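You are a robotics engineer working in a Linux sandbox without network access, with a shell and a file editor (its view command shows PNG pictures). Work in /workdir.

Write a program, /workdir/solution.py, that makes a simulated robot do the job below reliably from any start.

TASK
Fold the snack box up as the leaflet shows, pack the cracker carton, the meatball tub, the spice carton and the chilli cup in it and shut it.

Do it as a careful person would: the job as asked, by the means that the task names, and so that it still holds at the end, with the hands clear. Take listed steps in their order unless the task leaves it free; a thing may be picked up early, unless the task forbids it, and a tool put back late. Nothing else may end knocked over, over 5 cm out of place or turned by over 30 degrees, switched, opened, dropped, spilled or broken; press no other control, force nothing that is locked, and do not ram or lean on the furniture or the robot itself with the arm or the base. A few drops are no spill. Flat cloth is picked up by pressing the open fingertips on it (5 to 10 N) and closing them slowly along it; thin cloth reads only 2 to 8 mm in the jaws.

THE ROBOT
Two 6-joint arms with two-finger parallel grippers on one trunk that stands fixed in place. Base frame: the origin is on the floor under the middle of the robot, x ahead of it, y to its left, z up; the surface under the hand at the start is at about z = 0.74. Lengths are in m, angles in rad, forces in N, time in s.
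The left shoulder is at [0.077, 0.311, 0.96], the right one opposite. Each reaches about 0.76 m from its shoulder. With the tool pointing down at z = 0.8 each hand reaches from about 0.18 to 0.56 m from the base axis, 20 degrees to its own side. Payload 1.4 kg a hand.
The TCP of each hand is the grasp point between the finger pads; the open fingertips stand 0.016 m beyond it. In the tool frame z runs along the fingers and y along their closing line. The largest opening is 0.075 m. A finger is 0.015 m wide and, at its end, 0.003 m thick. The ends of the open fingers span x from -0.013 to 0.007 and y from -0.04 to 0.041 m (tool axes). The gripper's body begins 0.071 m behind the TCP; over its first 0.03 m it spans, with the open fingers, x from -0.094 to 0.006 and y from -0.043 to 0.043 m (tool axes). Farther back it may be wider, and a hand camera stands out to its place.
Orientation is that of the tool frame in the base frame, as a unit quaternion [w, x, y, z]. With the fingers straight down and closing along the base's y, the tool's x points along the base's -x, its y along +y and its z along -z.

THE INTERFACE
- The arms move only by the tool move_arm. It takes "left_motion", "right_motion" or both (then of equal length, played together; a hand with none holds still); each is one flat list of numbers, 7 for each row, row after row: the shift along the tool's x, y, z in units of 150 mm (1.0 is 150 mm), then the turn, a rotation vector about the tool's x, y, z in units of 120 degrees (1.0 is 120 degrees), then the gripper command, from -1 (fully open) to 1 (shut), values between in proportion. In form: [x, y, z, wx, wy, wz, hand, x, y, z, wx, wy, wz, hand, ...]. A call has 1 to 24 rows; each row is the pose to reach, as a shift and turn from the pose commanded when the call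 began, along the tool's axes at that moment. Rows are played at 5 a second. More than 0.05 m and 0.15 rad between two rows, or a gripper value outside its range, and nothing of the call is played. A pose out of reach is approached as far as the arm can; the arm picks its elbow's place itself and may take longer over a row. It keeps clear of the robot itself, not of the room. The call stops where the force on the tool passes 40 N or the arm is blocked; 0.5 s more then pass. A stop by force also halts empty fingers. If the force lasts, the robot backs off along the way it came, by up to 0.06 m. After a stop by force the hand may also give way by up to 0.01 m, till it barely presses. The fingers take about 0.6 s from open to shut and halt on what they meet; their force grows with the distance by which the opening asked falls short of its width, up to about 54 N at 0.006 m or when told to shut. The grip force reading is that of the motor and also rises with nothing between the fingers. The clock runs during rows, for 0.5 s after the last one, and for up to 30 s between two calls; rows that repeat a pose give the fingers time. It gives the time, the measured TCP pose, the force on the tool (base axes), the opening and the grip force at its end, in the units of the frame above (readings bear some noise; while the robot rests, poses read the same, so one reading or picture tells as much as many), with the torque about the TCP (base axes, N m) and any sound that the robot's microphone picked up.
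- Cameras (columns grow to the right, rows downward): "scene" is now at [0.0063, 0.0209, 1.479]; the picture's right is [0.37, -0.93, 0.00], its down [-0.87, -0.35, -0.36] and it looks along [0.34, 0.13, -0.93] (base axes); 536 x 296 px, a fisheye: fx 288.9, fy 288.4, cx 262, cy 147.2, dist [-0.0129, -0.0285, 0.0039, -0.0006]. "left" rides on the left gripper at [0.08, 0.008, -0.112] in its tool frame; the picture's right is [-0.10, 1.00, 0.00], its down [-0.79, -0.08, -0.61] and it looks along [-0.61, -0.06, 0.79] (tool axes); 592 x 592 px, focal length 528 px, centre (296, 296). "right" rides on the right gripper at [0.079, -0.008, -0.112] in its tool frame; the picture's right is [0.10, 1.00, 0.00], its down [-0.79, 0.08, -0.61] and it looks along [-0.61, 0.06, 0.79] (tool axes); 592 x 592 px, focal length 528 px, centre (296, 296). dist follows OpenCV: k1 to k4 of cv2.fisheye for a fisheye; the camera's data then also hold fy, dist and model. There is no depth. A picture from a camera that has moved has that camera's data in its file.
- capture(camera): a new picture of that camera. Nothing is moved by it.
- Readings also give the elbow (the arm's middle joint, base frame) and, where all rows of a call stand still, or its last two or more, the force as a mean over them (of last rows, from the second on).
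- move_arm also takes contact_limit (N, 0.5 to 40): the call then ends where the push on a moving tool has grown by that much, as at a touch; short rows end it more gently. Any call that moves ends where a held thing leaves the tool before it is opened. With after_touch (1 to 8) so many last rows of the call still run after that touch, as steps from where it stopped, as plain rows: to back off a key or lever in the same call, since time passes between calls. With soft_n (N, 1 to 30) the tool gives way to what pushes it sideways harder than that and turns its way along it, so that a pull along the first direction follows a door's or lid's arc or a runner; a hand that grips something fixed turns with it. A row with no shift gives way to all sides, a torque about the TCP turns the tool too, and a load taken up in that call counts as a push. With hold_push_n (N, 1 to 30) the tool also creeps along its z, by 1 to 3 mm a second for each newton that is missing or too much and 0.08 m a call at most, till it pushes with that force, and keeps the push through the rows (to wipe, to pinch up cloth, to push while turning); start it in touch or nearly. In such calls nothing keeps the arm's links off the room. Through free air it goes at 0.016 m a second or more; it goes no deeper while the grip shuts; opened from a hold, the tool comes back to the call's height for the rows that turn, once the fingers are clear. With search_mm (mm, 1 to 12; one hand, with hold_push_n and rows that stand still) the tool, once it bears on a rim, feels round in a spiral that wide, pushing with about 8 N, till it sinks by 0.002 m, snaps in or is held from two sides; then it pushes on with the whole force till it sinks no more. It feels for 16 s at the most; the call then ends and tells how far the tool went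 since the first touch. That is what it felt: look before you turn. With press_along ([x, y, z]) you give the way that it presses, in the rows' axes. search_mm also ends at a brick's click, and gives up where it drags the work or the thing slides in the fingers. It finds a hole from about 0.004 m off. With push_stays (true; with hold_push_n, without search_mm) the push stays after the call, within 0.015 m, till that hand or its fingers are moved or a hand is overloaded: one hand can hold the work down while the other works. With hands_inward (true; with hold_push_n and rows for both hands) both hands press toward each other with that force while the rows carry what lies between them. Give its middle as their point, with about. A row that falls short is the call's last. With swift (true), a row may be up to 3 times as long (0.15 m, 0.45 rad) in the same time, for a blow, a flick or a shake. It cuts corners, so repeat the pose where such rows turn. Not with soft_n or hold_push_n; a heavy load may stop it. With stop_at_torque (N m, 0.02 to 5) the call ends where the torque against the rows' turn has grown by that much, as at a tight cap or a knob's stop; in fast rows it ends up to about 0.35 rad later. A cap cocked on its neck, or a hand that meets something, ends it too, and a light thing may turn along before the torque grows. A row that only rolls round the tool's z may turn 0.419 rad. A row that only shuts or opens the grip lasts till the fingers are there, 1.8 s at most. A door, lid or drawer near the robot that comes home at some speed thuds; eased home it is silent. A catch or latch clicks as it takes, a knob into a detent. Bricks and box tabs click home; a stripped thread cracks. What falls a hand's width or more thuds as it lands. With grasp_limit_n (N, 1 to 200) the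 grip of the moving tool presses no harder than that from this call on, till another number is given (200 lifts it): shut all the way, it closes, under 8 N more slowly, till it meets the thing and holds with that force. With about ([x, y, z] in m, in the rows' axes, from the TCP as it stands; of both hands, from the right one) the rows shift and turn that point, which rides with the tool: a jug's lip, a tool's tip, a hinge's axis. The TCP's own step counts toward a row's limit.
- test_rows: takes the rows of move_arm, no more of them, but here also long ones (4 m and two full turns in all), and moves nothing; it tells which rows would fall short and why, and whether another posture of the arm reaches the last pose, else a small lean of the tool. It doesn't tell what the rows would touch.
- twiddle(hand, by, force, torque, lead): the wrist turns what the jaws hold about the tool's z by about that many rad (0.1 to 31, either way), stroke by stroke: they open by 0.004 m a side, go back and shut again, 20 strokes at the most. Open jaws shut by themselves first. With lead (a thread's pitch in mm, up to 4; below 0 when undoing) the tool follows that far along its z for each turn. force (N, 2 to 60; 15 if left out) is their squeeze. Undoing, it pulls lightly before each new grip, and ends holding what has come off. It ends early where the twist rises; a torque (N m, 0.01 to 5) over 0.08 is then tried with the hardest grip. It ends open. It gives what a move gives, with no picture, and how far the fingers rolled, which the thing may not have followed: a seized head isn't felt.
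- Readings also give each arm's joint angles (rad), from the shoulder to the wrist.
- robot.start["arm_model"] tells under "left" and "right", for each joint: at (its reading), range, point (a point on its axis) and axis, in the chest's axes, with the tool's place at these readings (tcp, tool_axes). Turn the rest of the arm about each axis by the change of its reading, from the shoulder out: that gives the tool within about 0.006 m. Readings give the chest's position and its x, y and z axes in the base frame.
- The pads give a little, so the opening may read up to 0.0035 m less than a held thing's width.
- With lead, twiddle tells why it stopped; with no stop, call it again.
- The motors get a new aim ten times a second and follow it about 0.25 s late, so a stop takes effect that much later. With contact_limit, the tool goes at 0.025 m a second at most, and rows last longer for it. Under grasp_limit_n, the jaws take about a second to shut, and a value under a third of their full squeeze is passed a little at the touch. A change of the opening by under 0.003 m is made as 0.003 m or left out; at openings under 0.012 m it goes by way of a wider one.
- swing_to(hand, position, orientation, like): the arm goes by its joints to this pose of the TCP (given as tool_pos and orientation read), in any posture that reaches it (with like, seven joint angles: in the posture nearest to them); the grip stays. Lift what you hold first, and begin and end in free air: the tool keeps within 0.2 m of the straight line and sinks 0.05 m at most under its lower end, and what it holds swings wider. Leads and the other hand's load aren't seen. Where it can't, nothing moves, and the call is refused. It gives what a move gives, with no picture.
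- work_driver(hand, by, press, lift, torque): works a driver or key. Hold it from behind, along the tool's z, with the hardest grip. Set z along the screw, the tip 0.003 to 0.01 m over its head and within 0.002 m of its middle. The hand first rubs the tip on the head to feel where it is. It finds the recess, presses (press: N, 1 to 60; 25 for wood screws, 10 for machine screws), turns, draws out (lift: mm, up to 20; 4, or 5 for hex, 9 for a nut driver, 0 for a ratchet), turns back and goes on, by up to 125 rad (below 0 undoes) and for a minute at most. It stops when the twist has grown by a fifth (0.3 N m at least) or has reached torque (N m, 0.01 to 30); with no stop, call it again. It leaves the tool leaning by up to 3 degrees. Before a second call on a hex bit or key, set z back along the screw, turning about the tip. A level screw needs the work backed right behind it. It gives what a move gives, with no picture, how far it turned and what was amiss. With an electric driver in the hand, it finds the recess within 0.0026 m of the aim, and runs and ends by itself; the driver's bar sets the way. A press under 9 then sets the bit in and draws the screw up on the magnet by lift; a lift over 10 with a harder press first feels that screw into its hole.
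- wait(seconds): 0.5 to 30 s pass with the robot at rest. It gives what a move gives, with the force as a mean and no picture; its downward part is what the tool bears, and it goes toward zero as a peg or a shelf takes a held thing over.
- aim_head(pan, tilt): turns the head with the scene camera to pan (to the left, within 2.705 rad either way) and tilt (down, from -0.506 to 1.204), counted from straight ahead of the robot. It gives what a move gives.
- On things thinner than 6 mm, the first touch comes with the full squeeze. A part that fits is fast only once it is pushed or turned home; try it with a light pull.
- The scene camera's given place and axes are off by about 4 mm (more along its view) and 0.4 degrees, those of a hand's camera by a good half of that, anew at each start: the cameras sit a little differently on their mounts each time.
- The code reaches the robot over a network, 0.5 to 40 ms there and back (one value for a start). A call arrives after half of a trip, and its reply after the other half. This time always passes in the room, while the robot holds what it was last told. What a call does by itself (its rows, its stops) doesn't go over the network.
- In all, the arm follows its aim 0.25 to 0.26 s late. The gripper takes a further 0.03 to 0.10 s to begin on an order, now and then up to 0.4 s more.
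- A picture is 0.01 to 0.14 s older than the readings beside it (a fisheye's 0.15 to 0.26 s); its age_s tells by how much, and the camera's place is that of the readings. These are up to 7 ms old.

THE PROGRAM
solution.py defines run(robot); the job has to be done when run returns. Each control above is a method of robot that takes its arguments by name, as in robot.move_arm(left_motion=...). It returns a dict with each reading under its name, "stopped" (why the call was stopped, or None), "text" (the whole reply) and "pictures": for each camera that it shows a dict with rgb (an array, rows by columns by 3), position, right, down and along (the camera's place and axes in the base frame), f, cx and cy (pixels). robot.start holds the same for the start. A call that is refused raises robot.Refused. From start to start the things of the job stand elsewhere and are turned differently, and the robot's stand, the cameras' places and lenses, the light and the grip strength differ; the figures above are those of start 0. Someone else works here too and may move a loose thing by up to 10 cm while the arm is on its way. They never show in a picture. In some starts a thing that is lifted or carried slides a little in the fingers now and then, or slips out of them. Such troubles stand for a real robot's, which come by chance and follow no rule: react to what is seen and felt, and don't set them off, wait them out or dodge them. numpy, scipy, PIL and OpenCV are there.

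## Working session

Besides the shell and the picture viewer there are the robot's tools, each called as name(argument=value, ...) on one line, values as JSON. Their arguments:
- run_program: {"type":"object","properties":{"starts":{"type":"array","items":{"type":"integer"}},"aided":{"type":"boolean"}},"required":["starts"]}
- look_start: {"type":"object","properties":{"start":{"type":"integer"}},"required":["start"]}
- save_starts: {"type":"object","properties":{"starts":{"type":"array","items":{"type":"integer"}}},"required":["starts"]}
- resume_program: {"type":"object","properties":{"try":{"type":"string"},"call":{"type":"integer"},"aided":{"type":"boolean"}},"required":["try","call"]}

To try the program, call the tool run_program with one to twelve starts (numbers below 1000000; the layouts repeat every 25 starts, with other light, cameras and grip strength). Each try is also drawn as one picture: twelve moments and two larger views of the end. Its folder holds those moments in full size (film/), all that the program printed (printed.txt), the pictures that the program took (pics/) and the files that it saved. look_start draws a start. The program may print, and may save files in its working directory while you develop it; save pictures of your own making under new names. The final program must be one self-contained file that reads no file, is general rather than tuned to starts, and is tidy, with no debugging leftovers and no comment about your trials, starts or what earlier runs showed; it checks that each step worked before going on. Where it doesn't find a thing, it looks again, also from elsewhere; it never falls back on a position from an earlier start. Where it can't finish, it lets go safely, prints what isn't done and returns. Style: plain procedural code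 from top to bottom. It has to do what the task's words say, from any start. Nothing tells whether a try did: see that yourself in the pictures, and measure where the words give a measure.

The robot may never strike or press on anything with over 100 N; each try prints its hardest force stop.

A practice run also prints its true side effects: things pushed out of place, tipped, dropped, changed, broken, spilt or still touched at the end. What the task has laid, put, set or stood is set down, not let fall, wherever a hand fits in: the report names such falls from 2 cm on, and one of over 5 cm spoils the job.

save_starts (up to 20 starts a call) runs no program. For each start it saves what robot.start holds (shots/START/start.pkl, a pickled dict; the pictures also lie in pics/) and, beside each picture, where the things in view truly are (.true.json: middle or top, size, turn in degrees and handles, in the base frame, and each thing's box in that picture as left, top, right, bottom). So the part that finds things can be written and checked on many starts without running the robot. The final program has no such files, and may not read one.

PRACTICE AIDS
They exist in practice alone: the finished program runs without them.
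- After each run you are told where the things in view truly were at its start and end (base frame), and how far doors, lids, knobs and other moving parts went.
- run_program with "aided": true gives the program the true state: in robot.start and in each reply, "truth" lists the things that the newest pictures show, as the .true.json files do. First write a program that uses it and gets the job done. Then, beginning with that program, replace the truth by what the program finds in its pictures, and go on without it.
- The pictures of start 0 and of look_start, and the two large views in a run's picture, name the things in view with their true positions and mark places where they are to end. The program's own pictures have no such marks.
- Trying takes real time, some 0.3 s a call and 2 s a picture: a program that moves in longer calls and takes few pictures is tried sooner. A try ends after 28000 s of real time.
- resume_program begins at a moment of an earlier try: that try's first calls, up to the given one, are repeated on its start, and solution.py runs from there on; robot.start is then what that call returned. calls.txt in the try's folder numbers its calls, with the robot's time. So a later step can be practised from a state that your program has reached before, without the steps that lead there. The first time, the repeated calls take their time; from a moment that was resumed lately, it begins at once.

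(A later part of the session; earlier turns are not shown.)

```bash
cd /workdir && cat src/g_hold.py src/h_fold.py
```

```text
# ------------------------------------------------------------------ holding and shifting the box

OUTER, INNER = 1, -1


def box_in_place():
    """Whether the head still sees the box's edges, both those along and those across, where it saw them last."""
    view, (nudge, shown) = snap("scene"), S["seen"]
    view["nudge"] = nudge
    match_card(view, 6)
    along_x = abs(np.einsum("nij,nj->ni", placed_panels()[0][RIM_PANEL], np.cross(RIM_OUT, Z)) @ heading(S["box"][2])) > 0.7
    return all(found > 0.55 * expected - 4 for found, expected in (support([view], shown & way, False) for way in (along_x, ~along_x)))


def arrive(hand, goal):
    """Come through free air to an aim by the box, and see that the box is still where it was."""
    if abs(read_width(hand) - goal["width"]) > 4:
        set_jaws(hand, goal["width"])
    swing(hand, goal, rest=2)
    if not box_in_place():
        raise Trouble("the box is not where it was")


def press(hand, spot, axes, down, inward=0.0):
    """Come down on a spot of the box lightly with the fingertips, then bear on it, down and away from the front."""
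    goal, force = at(spot, axes), rot(Z, S["box"][2]) @ vec(0, -inward, -down)
    arrive(hand, moved(goal, 45 * Z))
    move(hand, [moved(goal, 15 * Z)])
    move(hand, [moved(goal, -3 * Z), moved(goal, -3 * Z, force=force)], step=5)
    move(hand, [dict(goal, tip=read_tip(hand), force=force)])
    if np.linalg.norm(read_tip(hand) - goal["tip"]) > 20:
        raise Trouble("the " + hand + " hand slipped off the box")


def ease(hand, goal):
    """Zero where an aim leaves the arm enough room to its limits and the trunk, else less."""
    return min(0, spare(hand, goal) - 0.15, (trunk_room(hand, joints_for(hand, goal), goal["width"]) - 20) / 200)


def reaching(spot, toward, by, roll=0):
    """The left tool's axes for a spot of the box, leant by so much, or otherwise where its reach or the trunk needs it."""
    return max([lean(toward, angle, roll) for angle in (*range(by, 50, 3), *range(by, -21, -3))], key=lambda axes: ease("left", at(spot, axes)))


def hold_front():
    """The left hand holds the box down by its flat front wall."""
    press("left", (0, 95, 2), reaching((0, 95, 2), 115, 32), 14)


def hold_wall_top(x=0, by=35, force=12):
    press("left", (x, 76, 53), tilted(-12, by), force, 2.5)


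def hold_wall():
    """The left hand grips the rolled front wall and bears down on it."""
    goal = at((5, 78, 28), tilted(-28, 0), 35)
    arrive("left", moved(goal, 60 * Z))
    move("left", [goal, dict(goal, width=15)])
    move("left", [dict(goal, width=9, squeeze=9)], rest=3, grasp_limit_n=25)
    move("left", [dict(goal, width=9, squeeze=9, force=-8 * Z)])


def let_go(hand):
    """Take the load off a hand where it stands, open what it grips and draw it back."""
    goal, width = S["aim"][hand], read_width(hand)
    here = aim(read_tip(hand), goal["axes"], width)
    if goal["force"].any():
        move(hand, [dict(here, width=goal["width"], squeeze=goal["squeeze"])], step=15)
    if goal["squeeze"] or (width > 1 and S["reply"][hand + "_grasp_force"] > 3):
        here = dict(here, width=min(OPEN, width + 20))
        move(hand, [here], rest=2)
    move(hand, [moved(backed(here, 3), 3 * Z), moved(backed(here, 25), 25 * Z)], step=15)


def with_box(place):
    """The way along which the right hand goes with the box to a new place; the box is then taken to be there."""
    first, goal, way = S["box"], S["aim"]["right"], []
    held = dict(goal, tip=to_box(goal["tip"]), axes=rot(Z, -first[2]) @ goal["axes"])
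    for S["box"] in np.linspace(first, place, 3 + int(np.linalg.norm((place - first) * [1, 1, 4]) / 10)):
        way.append(at(**held))
    return {"right": way}


def hooked(ear, tip, tilt, width, which, down=0.0, squeeze=0):
    """An aim for the outer or inner fingertip at a back ear. ear: its end of the box and which way round the hand is."""
    s, flip = ear
    return at(tip, lean(0, -s * tilt, 90 - 90 * flip), width, s * flip * which, (0, 0, -down), squeeze)


def beside_ear(ear, out, z, down=0):
    return hooked(ear, (ear[0] * out, -104, z), -4, 66, OUTER, down)


def catch_ear(ear, hold=None):
    """One fingertip feels for the flat back ear's outer edge, the other slides into the slit beside it. Tells where that is."""
    s, finger = ear[0], ear[0] * ear[1]
    arrive("right", beside_ear(ear, 145, 60))
    if hold:
        hold()
    move("right", [beside_ear(ear, 145, 22)], rest=2, grasp_limit_n=7.5)
    move("right", [beside_ear(ear, 145, 1), beside_ear(ear, 145, 0, 3)], step=4)
    floor = to_box(read_tip("right", finger))[2]
    work({"right": [dict(beside_ear(ear, 138, floor), force=rot(Z, S["box"][2]) @ vec(-s * (2 if hold else 1), 0, -2))]}, firm=3, close=3)
    outer = vec(*to_box(read_tip("right", finger))[:2], floor)
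    closing = zip(np.r_[np.arange(66, 42, -2.5), 43.5, 43.5, 43.5], [-3.5, -2.7, -1.9, -1, 0] + [1] * 8, [2, 5, 9] + [12] * 10)
    play({"right": [hooked(ear, outer, -4, 66, OUTER, 3, 66)]
          + [hooked(ear, outer + [-s * width, 0, 2], tilt, width, INNER, down, width) for width, tilt, down in closing]})
    inner = vec(*to_box(read_tip("right", finger))[:2], floor) - 43 * s * X
    for _ in range(4):
        if read_width("right") > 41:
            move("right", [hooked(ear, inner, 1, 43, INNER, 9, 43)], step=4, rest=2, grasp_limit_n=22)
        if read_width("right") < 43.5:
            break
    if not 41 < read_width("right") < 44:
        raise Trouble("the fingertips did not catch the back ear")
    inner = vec(*to_box(read_tip("right", -finger))[:2], floor + 1)
    move("right", [hooked(ear, inner, 6, 43, INNER, 12, 43)], turn=3)
    return inner


def slide(ear, place):
    """Draw the blank over the table by a flat back ear."""
    move("right", [hooked(ear, catch_ear(ear) + 2 * Z, 6, 43, INNER, 0, 43)], rest=1)
    play(with_box(place))
    inner = to_box(read_tip("right", -ear[0] * ear[1]))
    move("right", [hooked(ear, inner, 6, 55, INNER)], rest=2)
    move("right", [backed(S["aim"]["right"], 50)], step=10)


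def side_grip(end, y=0, leaning=0, height=25):
    s = ENDS[end]
    return end + " side", (s * (90.5 + height), y), 90 + s * (90 + leaning), -s


def take(grip, force, room=45, opening=30, hold=None):
    """Pinch a panel with the right hand; first the left one takes hold of the box, if it is to."""
    arrive("right", backed(pinching(grip, width=opening), room))
    if hold:
        hold()
    move("right", [pinching(grip, width=opening)], step=20)
    for _ in range(3):
        move("right", [pinching(grip)], rest=3, grasp_limit_n=force)
        if read_width("right") < 4:
            return
    raise Trouble("the jaws did not close on the " + grip[0])


def carry(grip, place):
    """Move the box by an upright side."""
    take(grip, 30)
    play(with_box(place))
    let_go("right")


def handles():
    """The ways to move the box: the step, what it takes hold of, the aims at which it does so and lets go, and its drawback."""
    for end, s in ENDS.items():
        side = S["angles"][end + " side"]
        if side > 60:
            for leaning in (0, 30, -30):
                grip = side_grip(end, 10, leaning, 30)
                yield carry, grip, pinching(grip, width=30), pinching(grip, width=22), abs(leaning) / 300
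        elif side < 30 and S["angles"][end + " back ear"] < 10:
            for ear in ((s, 1), (s, -1)):
                yield slide, ear, beside_ear(ear, 145, 0), hooked(ear, (95 * s, -104, 3), 6, 43, INNER), 0.02


def shift_box(place):
    """Move the box to this place by what is the easiest to reach."""
    first, options = S["box"], []

    def comfort(goal):
        card, (middles, radii) = card_points(), arm_balls("right", joints_for("right", goal), goal["width"], true=True)
        things = KDTree(np.vstack([*S["things"].values(), card[card[:, 2] > TABLE + 60]]))
        return min(ease("right", goal), ((things.query(middles)[0] - radii).min() - 25) / 100)

    S["box"] = place
    leaving = [comfort(goal) for _, _, _, goal, _ in handles()]
    S["box"] = first
    for (step, handle, goal, _, drawback), later in zip(handles(), leaving):
        on_table = 0 if step is carry else (goal["tip"][0] - S["edge"] - 15) / 100
        options.append((min(comfort(goal), later, on_table) - drawback, step, handle))
    if not options:
        raise Trouble("there is nothing to move the box by")
    _, step, handle = max(options, key=lambda option: option[0])
    step(handle, place)


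# ------------------------------------------------------------------ folding


def lift_side(end):
    """Catch the back ear between the fingertips and tip it up; its side comes along."""
    ear = ENDS[end], 1
    inner = catch_ear(ear, hold_front)
    for tilt, down in ((12, 8), (25, 2), (40, 2), (48, 2)):
        move("right", [hooked(ear, inner + tilt / 12 * Z, tilt, 43, INNER, down, 43)], turn=4)
    inner, up = to_box(read_tip("right", -ENDS[end])), -lean(0, -ENDS[end] * 48)[:, 2]
    move("right", [hooked(ear, inner + Z, 48, 43, INNER, 0, 43)], rest=1)
    move("right", [hooked(ear, inner + out * up + rise * Z, tilt, width, INNER)
                   for out, rise, tilt, width in ((2, 0, 48, 48), (10, 0, 45, 50), (20, 8, 36, 50), (20, 45, 10, 50))], step=10)
    S["angles"][end + " side"] = 20
    let_go("left")


def raise_side(end):
    """Sweep the lifted side up by its edge, turn it far inward in the jaws and press its crease."""
    s, name, y = ENDS[end], end + " side", -40
    now, aslant = S["angles"][name], 82
    deep = min(19, 49 * np.sin(np.radians(now)) - 2)

    def behind_edge(angle, width, push=0.0, under=None):
        axes = lean(0, s * np.interp(angle, (35, 66), (under or scooping, 90 - aslant)))
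        tip = on_panel(name, (s * 140.4, y, 0), {name: angle}) + deep * axes[:, 2]
        return at(tip, axes, width, s, push * vec(-s, 0, 0.15), 5 * (width == 2))

    def on_face(angle, tool, width=2, push=(0, 0)):
        tip = on_panel(name, (s * (140.4 - deep), y, 0), {name: angle})
        return at(tip, lean(0, s * (90 - tool)), width, s, push[0] * rot(Y, s * push[1]) @ -Z, 5 * (width == 2))

    scooping = max((26, 20, 14, 8), key=lambda under: ease("right", moved(behind_edge(now, 45, under=under), 9 * s * X)))
    arrive("right", moved(behind_edge(now, 45), (9 * s, 0, 55)))
    hold_front()
    move("right", [moved(behind_edge(now, 45), (9 * s, 0, 12))], grasp_limit_n=50)
    move("right", [moved(behind_edge(now, 45), 8 * s * X), behind_edge(now, 45, 1.5)], step=4)
    sweep = [behind_edge(*values) for values in np.linspace((now, 45, 2.2), (max(now, 66), 22, 3), 12)]
    closing = [behind_edge(aslant, width, 2.5) for width in (15, 8, 2, 2, 2, 2, 2)]
    play(braced("right", sweep + closing))
    if not 0.8 < read_width("right") < 4:
        raise Trouble("the jaws did not catch the " + name)
    move("right", [on_face(angle, angle, push=(2, 0)) for angle in np.linspace(aslant, 130, 7)])
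    pressing = steps(S["aim"]["right"], [on_face(130, 130, 2, (7, 30)), on_face(132, 132, 27, (10, 30)), on_face(135, 105, 30, (11, 27)),
                                         on_face(140, 80, 30, (14, 20)), on_face(152, 76, 30, (22, 15))], 10, 5.5)
    play(braced("right", pressing + pressing[-1:] * 3))
    play(braced("right", steps(pressing[-1], [on_face(135, 80, 30, (5, 25)), on_face(115, 85, 30), on_face(85, 90, 35)], 8, 5.5)))
    S["angles"][name] = 85
    move("right", [moved(S["aim"]["right"], 40 * Z)])
    let_go("left")


def crease(grip, peak, hold, giving=None):
    """Pinch a panel, turn it about its crease up to the peak and ease it back; other panels give by so many degrees."""
    name, now, rest = grip[0], dict(S["angles"]), 0.55 * peak - 3

    def turned(angle, width=2):
        share = np.clip((angle - 60) / (peak - 60), 0, 1)
        return pinching(grip, {name: angle, **{other: now[other] + share * by for other, by in (giving or {}).items()}}, width)

    take(grip, 40, opening=35, hold=hold)
    move("right", [turned(angle) for angle in np.r_[np.linspace(now[name], peak, 16), np.linspace(peak, rest, 8)]], turn=8)
    S["angles"][name] = rest
    move("right", [turned(rest, 25)], rest=1)
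    move("right", [backed(turned(rest, 25), 40)], step=20)
    let_go("left")


def flatten(name, spot, along, slant, flip, away, hold):
    """Set the jaws across the V of a panel and its parent and shut them, so that the crease keeps a right angle.

    spot lies on the crease; the fingers point along it, slanted toward the V's opening, and come from the direction away.
    """
    parent, hinge, out, outline = PANELS[name]
    out, length, now = vec(*out, 0), max((vec(*outline) - hinge) @ out), S["angles"][name]
    turn, shift = panel_frames(S["angles"])[parent]

    def astride(angle, extra=0, force=0, back=0):
        gape = np.radians(180 - angle)
        low, high = -31 * out, (length if length < 45 else 31) * (Z * np.sin(gape) - out * np.cos(gape))
        split = max(np.arctan2((high - low) @ out, (high - low) @ Z), gape / 4)
        closing, opening = out * np.sin(split) + Z * np.cos(split), Z * np.sin(split) - out * np.cos(split)
        deep = max(low @ opening, high @ opening) + 5
        first, last = -deep * np.tan(split) - 1.2, min(length, deep / np.cos(gape - split)) * np.sin(gape - split) + 1.2
        tip = vec(*spot, CARD / 2) + (deep - 6) * opening + (first + last) / 2 * closing + back * away
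        axes = facing(along * np.cos(np.radians(slant)) + opening * np.sin(np.radians(slant)), flip * np.cross(along, opening))
        return at(turn @ tip + shift, turn @ axes, min(OPEN, last - first + extra), 0, -force * turn @ out)

    arrive("right", astride(now, 20, back=55))
    hold()
    move("right", [astride(now, 12)], step=15, grasp_limit_n=45)
    if np.linalg.norm(read_tip("right") - astride(now)["tip"]) > 13:
        raise Trouble("the jaws do not get across the " + name)
    play({"right": [astride(angle, force=1.8) for angle in np.arange(now, 174, 6)] + [dict(astride(174, force=1), squeeze=8)] * 3})
    play({"right": [astride(angle) for angle in (160, 145, 130, 115, 100)] + [astride(88, 15)] * 2})
    S["angles"][name] = 92
    move("right", [astride(88, 15, back=55)])
    let_go("left")


def turn_front_ear(end):
    s, side = ENDS[end], end + " side"
    spot = (-70 * s, 170, 2)
    press("left", spot, reaching(spot, 112, 34, -90) if s > 0 else reaching(spot, 90, 34), 12)
    crease((end + " front ear", (s * 122, 123), 90 + 90 * s, -1), 152, None, {side: max(0, 88 - S["angles"][side])})


def raise_front_wall():
    """The right hand tips the box, the left fingers slip under the inner wall's edge and push the front wall up."""
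    grip = side_grip("far", -50, -22)
    take(grip, 40)
    held, pivot, tipping = S["aim"]["right"], from_box([0, -324, 0]), rot(rot(Z, S["box"][2]) @ X, 5)
    move("right", [dict(held, tip=pivot + tipping @ (held["tip"] - pivot) + 6 * Z, axes=tipping @ held["axes"])], step=10)
    set_jaws("left", 0)
    swing("left", at((0, 212, 60), tilted(-30, 42)))
    move("left", [at((0, 205, 20), tilted(-30, 42))], step=10)
    move("left", [at((0, 166, 12), tilted(-30, 42))], step=5)
    for goal in steps(S["aim"]["right"], [held], 8, 5):
        move("right", [goal])
        if read_push("right")[2] < -3.5 or read_width("right") < 1:
            raise Trouble("the box has slipped in the jaws")
    move("right", [pinching(grip, {"far side": 84}, force=-14 * Z)], step=10)

    def on_arc(angle, radius, by, inward):
        out, up = rot(X, angle) @ Y, rot(X, angle) @ Z
        return at(BASE_Y * Y + radius * out, tilted(-30, by), force=2 * up - inward * out)

    arc = ((8, 88, 42, 0.8), (26, 84, 42, 0.8), (47, 78, 40, 0.6), (65, 75, 36, 0.3), (80, 74, 33, 0), (98, 75, 30, 0))
    play(braced("left", steps(S["aim"]["left"], [on_arc(*values) for values in arc], 7, 5.5)))
    shove("left", [on_arc(*arc[-1])], 4)
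    move("left", [dict(on_arc(angle, 75, by, 0), force=0 * Z) for angle, by in ((80, 33), (60, 42), (45, 42))], step=10)
    move("left", [at((0, 175, 65), tilted(-30, 42))])
    S["angles"].update({"front wall": 48, **curled(15)})
    let_go("right")


def roll_front_wall():
    """Stand the front wall up and roll the inner wall down into the box; rocking it lets the ears slide in behind it."""
    grip, now = side_grip("far", -50, -22), S["angles"]

    def rolling(wall, curl, off=0):
        slope = wall + curl
        folds = {"front wall": wall, "wall top": min(90, 0.85 * curl), "inner wall": curl - min(90, 0.85 * curl)}
        tip, inside = (on_panel("inner wall", (0, 174, z - off), folds) for z in (-1, 0))
        by, width, force = (np.interp(slope, (60, 105, 118, 135, 150, 165, 180, 195), values) for values in (
            (42, 28, 28, 22, 16, 10, 5, 0), (0, 0, 5, 25, 45, 55, 55, 50), (1, 2, 3, 3, 5, 5, 6, 4)))
        return at(tip, tilted(-30, by), width, -1, (off == 0) * force * (inside - tip))

    wall, curl = now["front wall"], min(105, now["wall top"] + now["inner wall"])
    take(grip, 40)
    move("right", [pinching(grip, {"far side": 84}, force=-14 * Z)], step=10)
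    arrive("left", rolling(wall, curl, 40))
    move("left", [rolling(wall, curl, 5)], step=10)
    shove("left", [rolling(angle, curl) for angle in np.linspace(wall, 90, 6)], 5)
    move("right", [pinching(grip, {"far side": 89}, force=-16 * Z)], step=10)
    for angle in np.linspace(curl, 88, 6)[1:]:
        shove("left", [rolling(90, angle)], 9)
    for angle, force in ((80, 1.5), (92, 3), (100, 4)) * (4 if curl < 40 else 7):
        play(braced("left", [dict(rolling(90, angle), force=force * unit(rolling(90, angle)["force"]))] * 2))
    shove("left", [rolling(90, 105)], 9)
    S["angles"].update(ROLLED)
    for z, width, force in ((36, 44, 5), (28, 39, 4), (18, 35, 4), (7, 31, 1)):
        shove("left", [at((0, 83 - width, z), tilted(-30, 0), width, -1, -force * Z)], 12, close=3)
    seat_tabs()


def reseat_tabs():
    take(side_grip("far", -50, -22), 40)
    move("right", [dict(S["aim"]["right"], force=-16 * Z)])
    arrive("left", at((0, 78, 80), tilted(-30, 0), 30))
    move("left", [at((0, 78, 8), tilted(-30, 0), 30)], step=15)
    seat_tabs()


def seat_tabs():
    """Shut the jaws on the rolled wall, draw its inner half down and press on its top till both tabs click into their slots."""
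    axes, heard = tilted(-30, 0), S["clicks"]
    for _ in range(4):
        if read_width("left") > 11:
            move("left", [at((0, 82, 7), axes, 9, 1, -Z, 9)], rest=5, grasp_limit_n=50)
    if read_width("left") > 11:
        raise Trouble("the inner wall does not lie against the front wall")
    for width, squeeze in ((9, 9), (13, 0), (17, 0)):
        play(braced("left", [at((0, 73, 10), axes, width, -1, (0, 5, -5), squeeze)] * 2))
    play(braced("left", steps(S["aim"]["left"], [at((0, 66, 10), axes, 24, -1)], 3, 5)))
    move("left", [at((0, 78, 75), axes, 24)])
    set_jaws("left", 0)
    goal = at((0, 75, 53), tilted(-20, 10))
    move("left", [moved(goal, 15 * Z)])
    for force in (8, 14, 22):
        if force == 8 or S["clicks"] < heard + 2:
            move("left", [goal, dict(goal, force=-force * Z)][force > 8:], step=5, rest=2)
    S["seated"] = S["clicks"] >= heard + 2
    let_go("left")
    let_go("right")


def turn_back_ear(end):
    s = ENDS[end]
    crease((end + " back ear", (s * 122, -121), 90 + 90 * s, 1), 150, hold_wall_top)


def flatten_back_ear(end):
    s = ENDS[end]
    flatten(end + " back ear", (s * 120.5, -EAR_Y), -s * X, 0, s, vec(s, -0.27, -0.35), hold_wall_top)


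def raise_back_wall():
    """Pitch the box up about its back crease; the table holds the back wall down."""
    take(side_grip("far", -45, 37, 27), 55, room=60, opening=25)
    held, pivot, axis = S["aim"]["right"], from_box([0, -BASE_Y, 1]), rot(Z, S["box"][2]) @ X

    def pitched(angle, down):
        return dict(held, tip=pivot + rot(axis, angle) @ (held["tip"] - pivot), axes=rot(axis, angle) @ held["axes"], force=-down * Z)

    move("right", [pitched(angle, min(5, angle / 12)) for angle in np.r_[6:91:6, 83:54:-7]])
    move("right", [pitched(angle, 0) for angle in np.linspace(50, 0, 8)])
    S["angles"].update({"back wall": 27, "lid": 4})
    let_go("right")


def raise_lid():
    """Pinch the flap, stand the lid upright and push down along it, which creases it at the back wall."""
    grip, wall, lid = ("flap", (0, -308), 34, 1), S["angles"]["back wall"], S["angles"]["lid"]

    def standing(wall_angle, slope, force=(0, 0, 0), width=2):
        return pinching(grip, {"back wall": wall_angle, "lid": slope - wall_angle}, width, force)

    take(grip, 40, room=55, opening=50, hold=hold_wall_top)
    move("right", [standing(*angles) for angles in np.linspace((wall, wall + lid), (50, 90), 9)[1:]])
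    move("right", [standing(angle, slope, -down * Z) for angle, slope, down in (
        (30, 90, 1), (15, 90, 3), (5, 90, 4), (5, 102, 4), (5, 90, 3), (15, 90, 1), (40, 90, 0), (27, 80, 0))])
    S["angles"].update({"back wall": 23, "lid": 43})
    move("right", [standing(27, 80, width=30)], rest=1)
    move("right", [backed(standing(27, 80, width=30), 45)], step=20)
    let_go("left")


def turn_wing(end):
    s = ENDS[end]
    crease((end + " wing", (s * 116, -248), 90 if s > 0 else 62, 1), 112, hold_wall)


def flatten_wing(end):
    s = ENDS[end]
    flatten(end + " wing", (s * WING_X, -240), Y, 25 * (s < 0), s, unit(s * X - Z), hold_wall)


def turn_flap():
    crease(("flap", (0, -308), 54, 1), 118, lambda: hold_wall_top(10, 50, 16), {"lid": -10, "back wall": -13})
```

```bash
cd /workdir && cat src/i_pack.py src/j_shut.py src/k_job.py
```

```text
# ------------------------------------------------------------------ seeing the goods

# name: length, width, height, the colour that it is printed with and its place in the box
GOODS = {"cracker carton": (66, 44, 24, (165, 50, 55), (-40, -37)), "meatball tub": (56, 56, 26, (55, 55, 55), (36, -41)),
         "spice carton": (52, 36, 22, (45, 125, 85), (40, 21)), "chilli cup": (44, 44, 24, (195, 95, 70), (-38, 25))}
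CREAM = (200, 196, 185)


def is_round(name):
    return GOODS[name][0] == GOODS[name][1]


def likeness(name, yaw, step, blur):
    """A picture of a good's top on a dark ground, the part of it that is to be compared, and the top alone."""
    length, width, _, ink, _ = GOODS[name]
    half = int((np.hypot(length, width * (not is_round(name))) / 2 + 6) / step)
    grid = step * (np.moveaxis(np.mgrid[:4 * half + 2, :4 * half + 2, :1], 0, -1)[:, :, 0] / 2 - half - 0.25) @ rot(Z, yaw)
    u, v = 2 * abs(grid[..., 0]) / length, 2 * grid[..., 1] / width
    if is_round(name):
        beyond, writing = (np.hypot(u, v) - 1) * width / 2, np.hypot(u, v) < 0.64
        inked = np.select([abs(np.hypot(u, v) - 0.815) < 0.04, np.hypot(u, v) < 0.5], [1, 0.22])
    else:
        beyond, writing = np.maximum((u - 1) * length, (abs(v) - 1) * width) / 2, (u < 0.55) & (abs(v - 0.32) < 0.25)
        inked = np.select([writing, (u < 0.9) & (abs(v - 0.32) < 0.42), (u < 0.7) & (abs(v + 0.5) < 0.13)], [0.5, 0, 0.7], 1)
    colours = np.where(beyond[..., None] < 0, CREAM + inked[..., None] * (vec(*ink) - CREAM), 70)
    return [cv2.resize(np.float32(image), None, fx=0.5, fy=0.5, interpolation=cv2.INTER_AREA)
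            for image in (cv2.GaussianBlur(colours, (0, 0), 2 * blur / step), (beyond < 2 * blur) & ~writing, beyond < -blur)]


def match_good(view, name, middle, reach, floor, yaws):
    """The place (x, y, yaw) within reach of the middle at which the view looks most like a good on this floor, and how much."""
    top = vec(*middle[:2], TABLE + floor + GOODS[name][2])
    blur = max(1.15, 0.9 * np.linalg.norm(top - camera_pose(view)[0]) / view["lens"]["f"])
    step, results = 2 if view["camera"] == "scene" else 0.8, []
    count = int((reach + 46) / step)
    pixels = project(view, top + step * np.moveaxis(np.mgrid[-count:count + 1, -count:count + 1, :1], 0, -1)[:, :, 0])
    image, clear = cv2.GaussianBlur(sample(view["rgb"], pixels) + 3, (0, 0), 1 / step), np.float32(sample(view["clear"], pixels))

    def pattern(rgb):
        return rgb[..., 2] / cv2.GaussianBlur(rgb[..., 1] + rgb[..., 2], (0, 0), 4 * blur / step) - 0.5

    def mean(plane, weights):
        return cv2.matchTemplate(plane, weights / weights.sum(), cv2.TM_CCORR)

    seen = pattern(image)
    for yaw in yaws[:1] if is_round(name) else yaws:
        colours, compared, alone = likeness(name, yaw, step, blur)
        wanted = pattern(colours) - np.average(pattern(colours), weights=compared)
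        spreads = (mean(seen**2, compared) - mean(seen, compared)**2 + 3e-4) * np.average(wanted**2, weights=compared)
        score = cv2.matchTemplate(seen, wanted * compared, cv2.TM_CCORR) / compared.sum() / np.sqrt(spreads)
        tint = np.log([mean(image[..., i], alone) / np.average(colours[..., i], weights=alone) for i in range(3)])
        score -= np.maximum(0, np.ptp(tint, axis=0) - 0.15) + 2 * np.maximum(0, 0.85 - mean(clear, alone))
        cell = vec(*np.unravel_index(score.argmax(), score.shape))
        results.append((score.max(), *top[:2] + step * (cell + len(alone) // 2 - count), yaw))
    return vec(*max(results)[1:]), max(results)[0]


def floor_at(place):
    if (abs(to_box(vec(*place[:2], TABLE))[:2]) < (BASE_X, BASE_Y)).all():
        return CARD
    return BOARD_TOP * (cv2.pointPolygonTest(S["board"], tuple(place[:2]), False) > 0)


def sight(view, name, near, reach, least=0.57):
    """The place of a good in a hand's view, or None where it is not within reach of this place."""
    place = match_good(view, name, near, reach, floor_at(near), range(0, 360, 10))[0]
    place, score = match_good(view, name, place, 12, floor_at(place), place[2] + np.arange(-7.5, 8, 1.5))
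    return place if score > least else None


def find_goods():
    """See from the head roughly where the board and the goods are."""
    park()
    view = snap("scene")
    S["board"] = find_board(view)
    S["things"]["board"] = board_points(35)
    for name in GOODS:
        if not is_packed(name):
            S["goods"][name] = match_good(view, name, (500, 80), 400, BOARD_TOP, range(0, 360, 10))[0]


def places_to_search(name):
    yield S["goods"][name]
    find_goods()
    yield S["goods"][name]
    yield S["box"]
    yield from (S["board"] + S["board"].mean(0)) / 2
    yield from np.linspace(S["box"][:2], S["board"].mean(0), 4)[1:3]


def locate(name):
    """Measure with the left hand's camera where a good is."""
    for near in places_to_search(name):
        here = read_joints("left")
        goals = outlooks("left", [vec(*near[:2], TABLE + 30)], 12, (190, 300), 0.8)
        for goal in sorted(goals, key=lambda goal: np.linalg.norm(joints_for("left", goal) - here))[:2]:
            view = snap_from("left", goal)
            place = view and sight(view, name, near, 100)
            if place is not None:
                S["goods"][name] = place
                return
        S["goods"][name] = vec(*S["board"].mean(0), 0)
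    raise Trouble("the " + name + " is nowhere to be seen")


def good_points(name):
    """Points round a good's sides, in the base frame."""
    (length, width, height, _, _), place = GOODS[name], S["goods"][name]
    outline = CIRCLE if is_round(name) else np.clip(1.5 * np.vstack([CIRCLE, CIRCLE @ rot(Z, 15)]), -1, 1)
    outline = (outline * vec(length, width, 0) / 2) @ rot(Z, place[2]).T + vec(*place[:2], TABLE + floor_at(place))
    return np.vstack([outline + level * height * Z for level in (0.4, 1)])


def is_packed(name):
    """Whether the good stands in the box, clear of where the wings and the flap go in."""
    points = to_box(good_points(name))[:, :2] if name in S["goods"] else np.inf
    return bool(np.all((points > vec(-81, -76)) & (points < vec(81, 57))))


# ------------------------------------------------------------------ packing

GRIP_HEIGHT = 9  # of the fingertips over a good's foot


def round_good(place, toward, by, width):
    """The aim that has the jaws round a good; the gripper leans toward a bearing with its camera underneath."""
    axes = lean(toward, by, -90)
    return aim(vec(*place[:2], TABLE + floor_at(place) + GRIP_HEIGHT + max(0, by - 30) / 2) + 4 * axes[:, 2] * [1, 1, 0], axes, width)


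def carrying(pick, put):
    """The way from over the place where a good stands to over its place in the box."""
    inward = (shoulder("left") - pick["tip"]) * [1, 1, 0]
    lifted = moved(pick, 45 * Z)
    return [lifted, dict(lifted, tip=lifted["tip"] + unit(inward) * max(0, np.linalg.norm(inward) - 470)), moved(put, 68 * Z)]


def plan_transfer(name):
    """The aims that pick the good up and put it down with the same lean, and its width between the jaws."""
    (length, width, _, _, slot), place, plans = GOODS[name], S["goods"][name], []
    target, things = from_box([*slot, 0]), [S["things"]["leaflet"], board_points(BOARD_TOP + 3)]
    things += [good_points(other) for other in GOODS if other != name]

    def margin(goal, room):
        return min(0, spare("left", goal) - 0.14, (room(joints_for("left", goal)) - 3) / 100)

    for span, turns in [(width, range(0, 360, 15))] if is_round(name) else [(width, (0, 180)), (length, (90, 270))]:
        wide, narrow = (room_around("left", min(OPEN, span + extra), things) for extra in (18, 8))
        for by in range(15, 50, 3):
            picks = [(margin(goal, wide) - abs(wrap(place[2] + turn - bearing(shoulder("left") - goal["tip"]))) / 2e4, turn, goal)
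                     for turn in turns for goal in [round_good(place, place[2] + turn, by, span)]]
            puts = [(margin(goal, narrow) - abs(toward - 90) / 2e3 * (not is_round(name)) - abs(toward - 105) / 2e4, toward, goal)
                    for toward in range(90, 136 if is_round(name) else 103, 3) for goal in [round_good(target, S["box"][2] + toward, by, span)]]
            (first, turn, pick), (second, toward, put) = (max(options, key=lambda option: option[0]) for options in (picks, puts))
            way = min(margin(goal, wide) for goal in steps(moved(pick, 45 * Z), carrying(pick, put), 60, 20))
            plans.append((first + second + way - by / 2e3 - 0.02 * (span > 60), pick, put, vec(*target[:2], S["box"][2] + toward - turn)))
    return max(plans, key=lambda plan: plan[0])[1:]


def set_down(goal):
    """Lower the held good to this aim and let go of it."""
    move("left", [moved(goal, 12 * Z)], step=12, persist=0)
    move("left", [moved(goal, -1.5 * Z, force=-0.7 * Z)], step=4, rest=1, persist=0)
    opened = dict(goal, tip=read_tip("left"), width=min(OPEN, goal["width"] + 8), squeeze=0)
    move("left", [opened], rest=2)
    move("left", [moved(opened, 20 * Z), moved(opened, 68 * Z)], step=14)


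def transfer(name):
    """Take a good from where it was seen to its place in the box."""
    pick, put, packed = plan_transfer(name)
    span, place, closing = pick["width"], S["goods"][name], pick["axes"][:, 1]
    set_jaws("left", min(OPEN, span + 18))
    swing("left", moved(backed(pick, 50), 12 * Z, width=min(OPEN, span + 18)), rest=3)
    seen = sight(snap("left"), name, place, 20, 0.4)
    if seen is None or np.linalg.norm((seen - place) * [1, 1, not is_round(name)]) > 10:
        raise Trouble("the " + name + " is not where it was")
    pick["tip"] += closing * (closing[:2] @ (seen - place)[:2])
    move("left", [moved(pick, z * Z, width=min(OPEN, span + 18)) for z in (30, 0)], step=10, rest=1)
    pick, put = (dict(goal, squeeze=span) for goal in (pick, put))
    move("left", [pick], rest=9, grasp_limit_n=7.5)
    if not -5 < read_width("left") - span < 3:
        raise Trouble("the jaws did not close on the " + name)
    move("left", carrying(pick, put), step=20, rest=2, persist=0)
    if read_width("left") < span - 6:
        raise Trouble("the " + name + " slipped out")
    if not box_in_place():
        move("left", carrying(pick, put)[1::-1], step=20, persist=0)
        set_down(pick)
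        raise Trouble("the box is not where it was")
    set_down(put)
    S["goods"][name] = packed


# ------------------------------------------------------------------ shutting

def behind_wall(angle, by, width, out, force=(0, 0, 0)):
    """The aim that has the right hand's lower finger on the back wall's outside, so far out from its foot."""
    tip = on_panel("back wall", (-10, -BASE_Y - out, -2), {"back wall": angle})
    return at(tip, rot(X, by) @ tilted(-15, 0), width, -1, force)


def lower_lid():
    """One finger pushes the back wall upright, then the other brings the lid down till its wings are inside."""
    now = S["angles"]["back wall"]
    arrive("right", moved(behind_wall(now, 57, 8, 43), (0, -45, 8)))
    hold_wall_top(10, 50, 16)
    move("right", [moved(behind_wall(now, 57, 8, 43), -15 * Y)], step=10)
    shove("right", [behind_wall(angle, 57 + min(9, (angle - now) / 4), 8, 43, (0, 0.5, np.interp(angle, (55, 80), (-0.125, 0.07))))
                    for angle in np.linspace(now, 90, 9)[1:]], 10, close=2)
    push = min(8, np.linalg.norm(S["aim"]["right"]["force"]))
    for by, width, out, up in ((66, 22, 43, 1.2), (64, 38, 41, 0), (55, 46, 39, -2), (48, 54, 38, -3), (42, 60, 38, -3), (36, 62, 38, -3)):
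        play(braced("right", [behind_wall(90, by, width, out, (0, push, up))]))
    if to_box(read_tip("right", -1))[1] < -103:
        raise Trouble("the lid does not come down")
    move("right", [at((-12, -85, 35), rot(X, 38) @ tilted(-15, 0), 64, -1, 1.5 * Y)])
    here = to_box(read_tip("left"))
    move("left", [at(spot, tilted(-10, 50)) for spot in (here, here + (0, 6, 6), (-12, 115, 70), (-12, 110, 100))], step=12)


def shut_lid():
    """The left finger bends the flap in behind the front wall and guides it down while the right hand presses the lid."""
    behind = at((-12, -85, 35), rot(X, 38) @ tilted(-15, 0), 64, -1)

    def on_lid(z, by, forward, down):
        return at((-12, -84 + 68 * np.cos(np.radians(by)), z), rot(X, by) @ tilted(-15, 0), 68, 1, (0, forward, -down))

    if S["angles"]["back wall"] < 65:
        lower_lid()
    else:
        arrive("right", moved(behind, (0, -25, 25)))
        arrive("left", at((-12, 120, 110), tilted(-10, 50)))
        move("right", [behind], step=8)
    S["angles"].update({"back wall": 86, "lid": 72})
    for y, z, by in ((92, 94, 50), (84, 86, 50), (74, 81, 48), (64, 79, 43), (56, 78, 38), (54, 70, 33)):
        work({"left": [at((-12, y, z), tilted(-10, by))], "right": [behind]}, firm=4.5, close=3)
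    push, steep = min(4, read_push("left") @ rot(Z, S["box"][2]) @ -Y), tilted(-10, 33)
    for low, z, by, down in ((62, 68, 34, 2), (56, 62, 30, 5), (52, 58, 28, 7), (50, 55, 26, 9)):
        play({"left": [at((-12, 57, low), steep, force=-push * Y)], "right": [on_lid(z, by, push, down)]})
    if to_box(read_tip("right", 1))[2] > 66:
        move("right", [on_lid(72, 34, 0, 0), behind], step=8)
        move("left", [at((-12, y, z), steep) for y, z in ((57, 70), (85, 85), (120, 100))], step=10)
        raise Trouble("the flap does not go in")
    inside = to_box(read_tip("left"))[1]
    for share, z in ((0.5, 52), (0, 58), (0, 68)):
        play({"left": [at((-12, 76 + share * (inside - 76), z), steep, force=-share * push * Y)], "right": [on_lid(53, 26, share * push, 9)]})
    move("left", [at((0, 95, 100), steep)], step=12)
    move("left", [over_flap(105)])
    move("left", [over_flap(70), over_flap(60, 4)], step=6)
    S["angles"].update(SHUT)
    easy = dict(S["aim"]["right"], force=0 * Z)
    move("right", [easy, moved(easy, (0, -12, 10)), moved(easy, (0, -40, 60))], step=12)
    press_home()


def over_flap(z, down=0):
    return at((0, 56, z), tilted(-10, 30), force=-down * Z)


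def press_home():
    """Press on the lid's front till it is down; easing off in between frees a flap that stands on the goods."""
    for _ in range(3):
        move("left", [over_flap(52, 10)], step=6, rest=1)
        S["home"] = to_box(read_tip("left"))[2] < 53
        if S["home"]:
            break
        move("left", [over_flap(80), over_flap(70), over_flap(60, 4)], step=6)
    let_go("left")


def press_lid():
    arrive("left", over_flap(115))
    move("left", [over_flap(85), over_flap(60, 4)], step=8)
    S["angles"].update(SHUT)
    press_home()


def lid_covers_goods():
    """Whether the head sees nothing but card where the box's opening is."""
    view = snap("scene")
    return sample(np.float32(card_mask(view)), project(view, from_box(np.moveaxis(np.mgrid[-75:76:5, -65:66:5, 53:54], 0, -1)[:, :, 0]))).mean() > 0.72


# ------------------------------------------------------------------ the job

# For each stage of the work: between which places (x, y, yaw) the box is to stand, and how far it then reaches toward the board.
STATIONS = {"near side": ((385, -255, -5), (410, -215, 5), 225), "far side": ((360, -255, -5), (400, -215, 5), 225),
            "roll": ((355, -215, -5), (390, -185, 5), 118), "back": ((355, -235, -5), (390, -195, 5), 105),
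            "far wing": ((363, -215, -23), (387, -185, -13), 105), "near wing": ((413, -205, -8), (437, -175, 2), 105),
            "packing": ((360, -175, -3), (385, -145, 10), 97), "shutting": ((345, -205, -8), (415, -130, 14), 85)}


def station(stage):
    """The limits of the box's place at a stage of the work: in the hands' reach, on the table, clear of board and leaflet."""
    low, high = np.array(STATIONS[stage][:2], float)
    high[1] = min(high[1], S["board"][:, 1].min() - STATIONS[stage][2])
    low[1] = min(low[1], high[1] - 25)
    if stage == "near side":
        low[0] = max(low[0], S["edge"] + 162)
        high[0] = low[0] + 28
    high[0] = np.clip(S["things"]["leaflet"][:, 0].min() - 160, low[0] + 16, high[0])
    return low, high


def free_hands():
    """Let go with both hands, last with the one that holds the box down."""
    for hand in sorted(HANDS, key=lambda hand: -S["aim"][hand]["force"][2]):
        try:
            let_go(hand)
        except Trouble as trouble:
            print("While letting go:", trouble)


def attempt(panels, step, *arguments):
    """Do a step that moves the box or these panels, free the hands if it goes wrong, and see what came of it."""
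    before = dict(S["angles"])
    try:
        step(*arguments)
    except Trouble as trouble:
        print("Trying again:", trouble)
        free_hands()
    look([name for name in CREASES if name in panels or abs(S["angles"][name] - before[name]) > 10], before)


def bring_to(stage):
    low, high = station(stage)
    for tries in range(7):
        leeway = max(2 * (stage == S.get("stage")), tries - 2) * vec(3, 3, 1)
        if (S["box"] > low - leeway).all() and (S["box"] < high + leeway).all():
            S["stage"] = stage
            return
        attempt([], shift_box, (low + high) / 2)
    raise Trouble("the box could not be moved to where it can be worked on")


def fold(panel, least, stage, step, *arguments):
    """Repeat a step till the panel stands at the least angle."""
    for _ in range(4):
        if S["angles"][panel] < least:
            if stage:
                bring_to(stage)
            attempt([panel], step, *arguments)
    if S["angles"][panel] < least:
        raise Trouble("the " + panel + " does not stay folded")


def learn_hands(count):
    """Calibrate both hands on the flat blank, and once more if the blank was moved meanwhile."""
    for _ in range(4):
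        find_box([S["angles"]])
        was, errors = S["box"], {camera: known.copy() for camera, known in S["errors"].items()}
        try:
            for hand in HANDS:
                calibrate(hand, count)
                park()
            find_box([S["angles"]])
            if (abs(S["box"] - was) < (2.5, 2.5, 1)).all():
                S["calibrated"] = True
                return
        except Trouble as trouble:
            print("Trying again:", trouble)
        S["errors"] = errors
    raise Trouble("the hands' cameras could not be calibrated")


def get_ready():
    survey()
    learn_hands(6)
    bring_to("near side")
    learn_hands(11)


def fold_wings(least):
    for end in ENDS:
        fold(end + " wing", 42, end + " wing", turn_wing, end)
        fold(end + " wing", least, end + " wing", flatten_wing, end)


def fold_sides(slack=0):
    for end in ("near", "far"):
        fold(end + " side", 13, end + " side", lift_side, end)
        fold(end + " side", 70 - slack, end + " side", raise_side, end)
    for end in ENDS:
        fold(end + " front ear", 68 - slack, "far side", turn_front_ear, end)


def fold_up():
    fold_sides()
    for _ in range(8):
        if not is_rolled():
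            fold_sides(15)
        if S["angles"]["front wall"] < 30:
            bring_to("far side")
            attempt(["front wall"], raise_front_wall)
        elif not (is_rolled() and S["seated"]):
            bring_to("roll")
            attempt(ROLLED, reseat_tabs if is_rolled() else roll_front_wall)
    if not is_rolled():
        raise Trouble("the front wall does not stay rolled")
    S["angles"].update({end + panel: 90 for end in ENDS for panel in (" side", " front ear")})
    for end in ENDS:
        fold(end + " back ear", 60, "back", turn_back_ear, end)
        fold(end + " back ear", 84, "back", flatten_back_ear, end)
    fold("back wall", 15, "back", raise_back_wall)
    fold("lid", 28, "back", raise_lid)
    fold_wings(87)
    fold("flap", 45, "near wing", turn_flap)


def pack(name):
    for tries in range(6):
        locate(name)
        if is_packed(name):
            return
        try:
            if tries < 5:
                transfer(name)
        except Trouble as trouble:
            print("Trying again:", trouble)
            free_hands()
            look()
            bring_to("packing")
    raise Trouble("the " + name + " is not in the box")


def pack_goods():
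    """Pack the goods one by one, then see that they all still stand as they should."""
    bring_to("packing")
    find_goods()
    for name in [*GOODS, *GOODS]:
        pack(name)


def shut_box():
    for _ in range(5):
        if S["angles"]["back wall"] < 65:
            fold_wings(84)
            bring_to("shutting")
        fold("flap", 40, None, turn_flap)
        S["home"] = False
        attempt(SHUT, press_lid if is_shut() else shut_lid)
        if S["home"] and is_shut() and lid_covers_goods():
            return
    raise Trouble("the lid does not stay shut")


def run(robot):
    to_do = {"finding the box": get_ready, "folding it up": fold_up, "packing the goods": pack_goods, "shutting it": shut_box}
    try:
        begin(robot)
        for stage in list(to_do):
            to_do[stage]()
            del to_do[stage]
        print("The box is folded, packed and shut.")
        park()
    except Trouble as trouble:
        free_hands()
        print("Stopped because", trouble, "- not done:", ", ".join(to_do) or "parking the arms")
```

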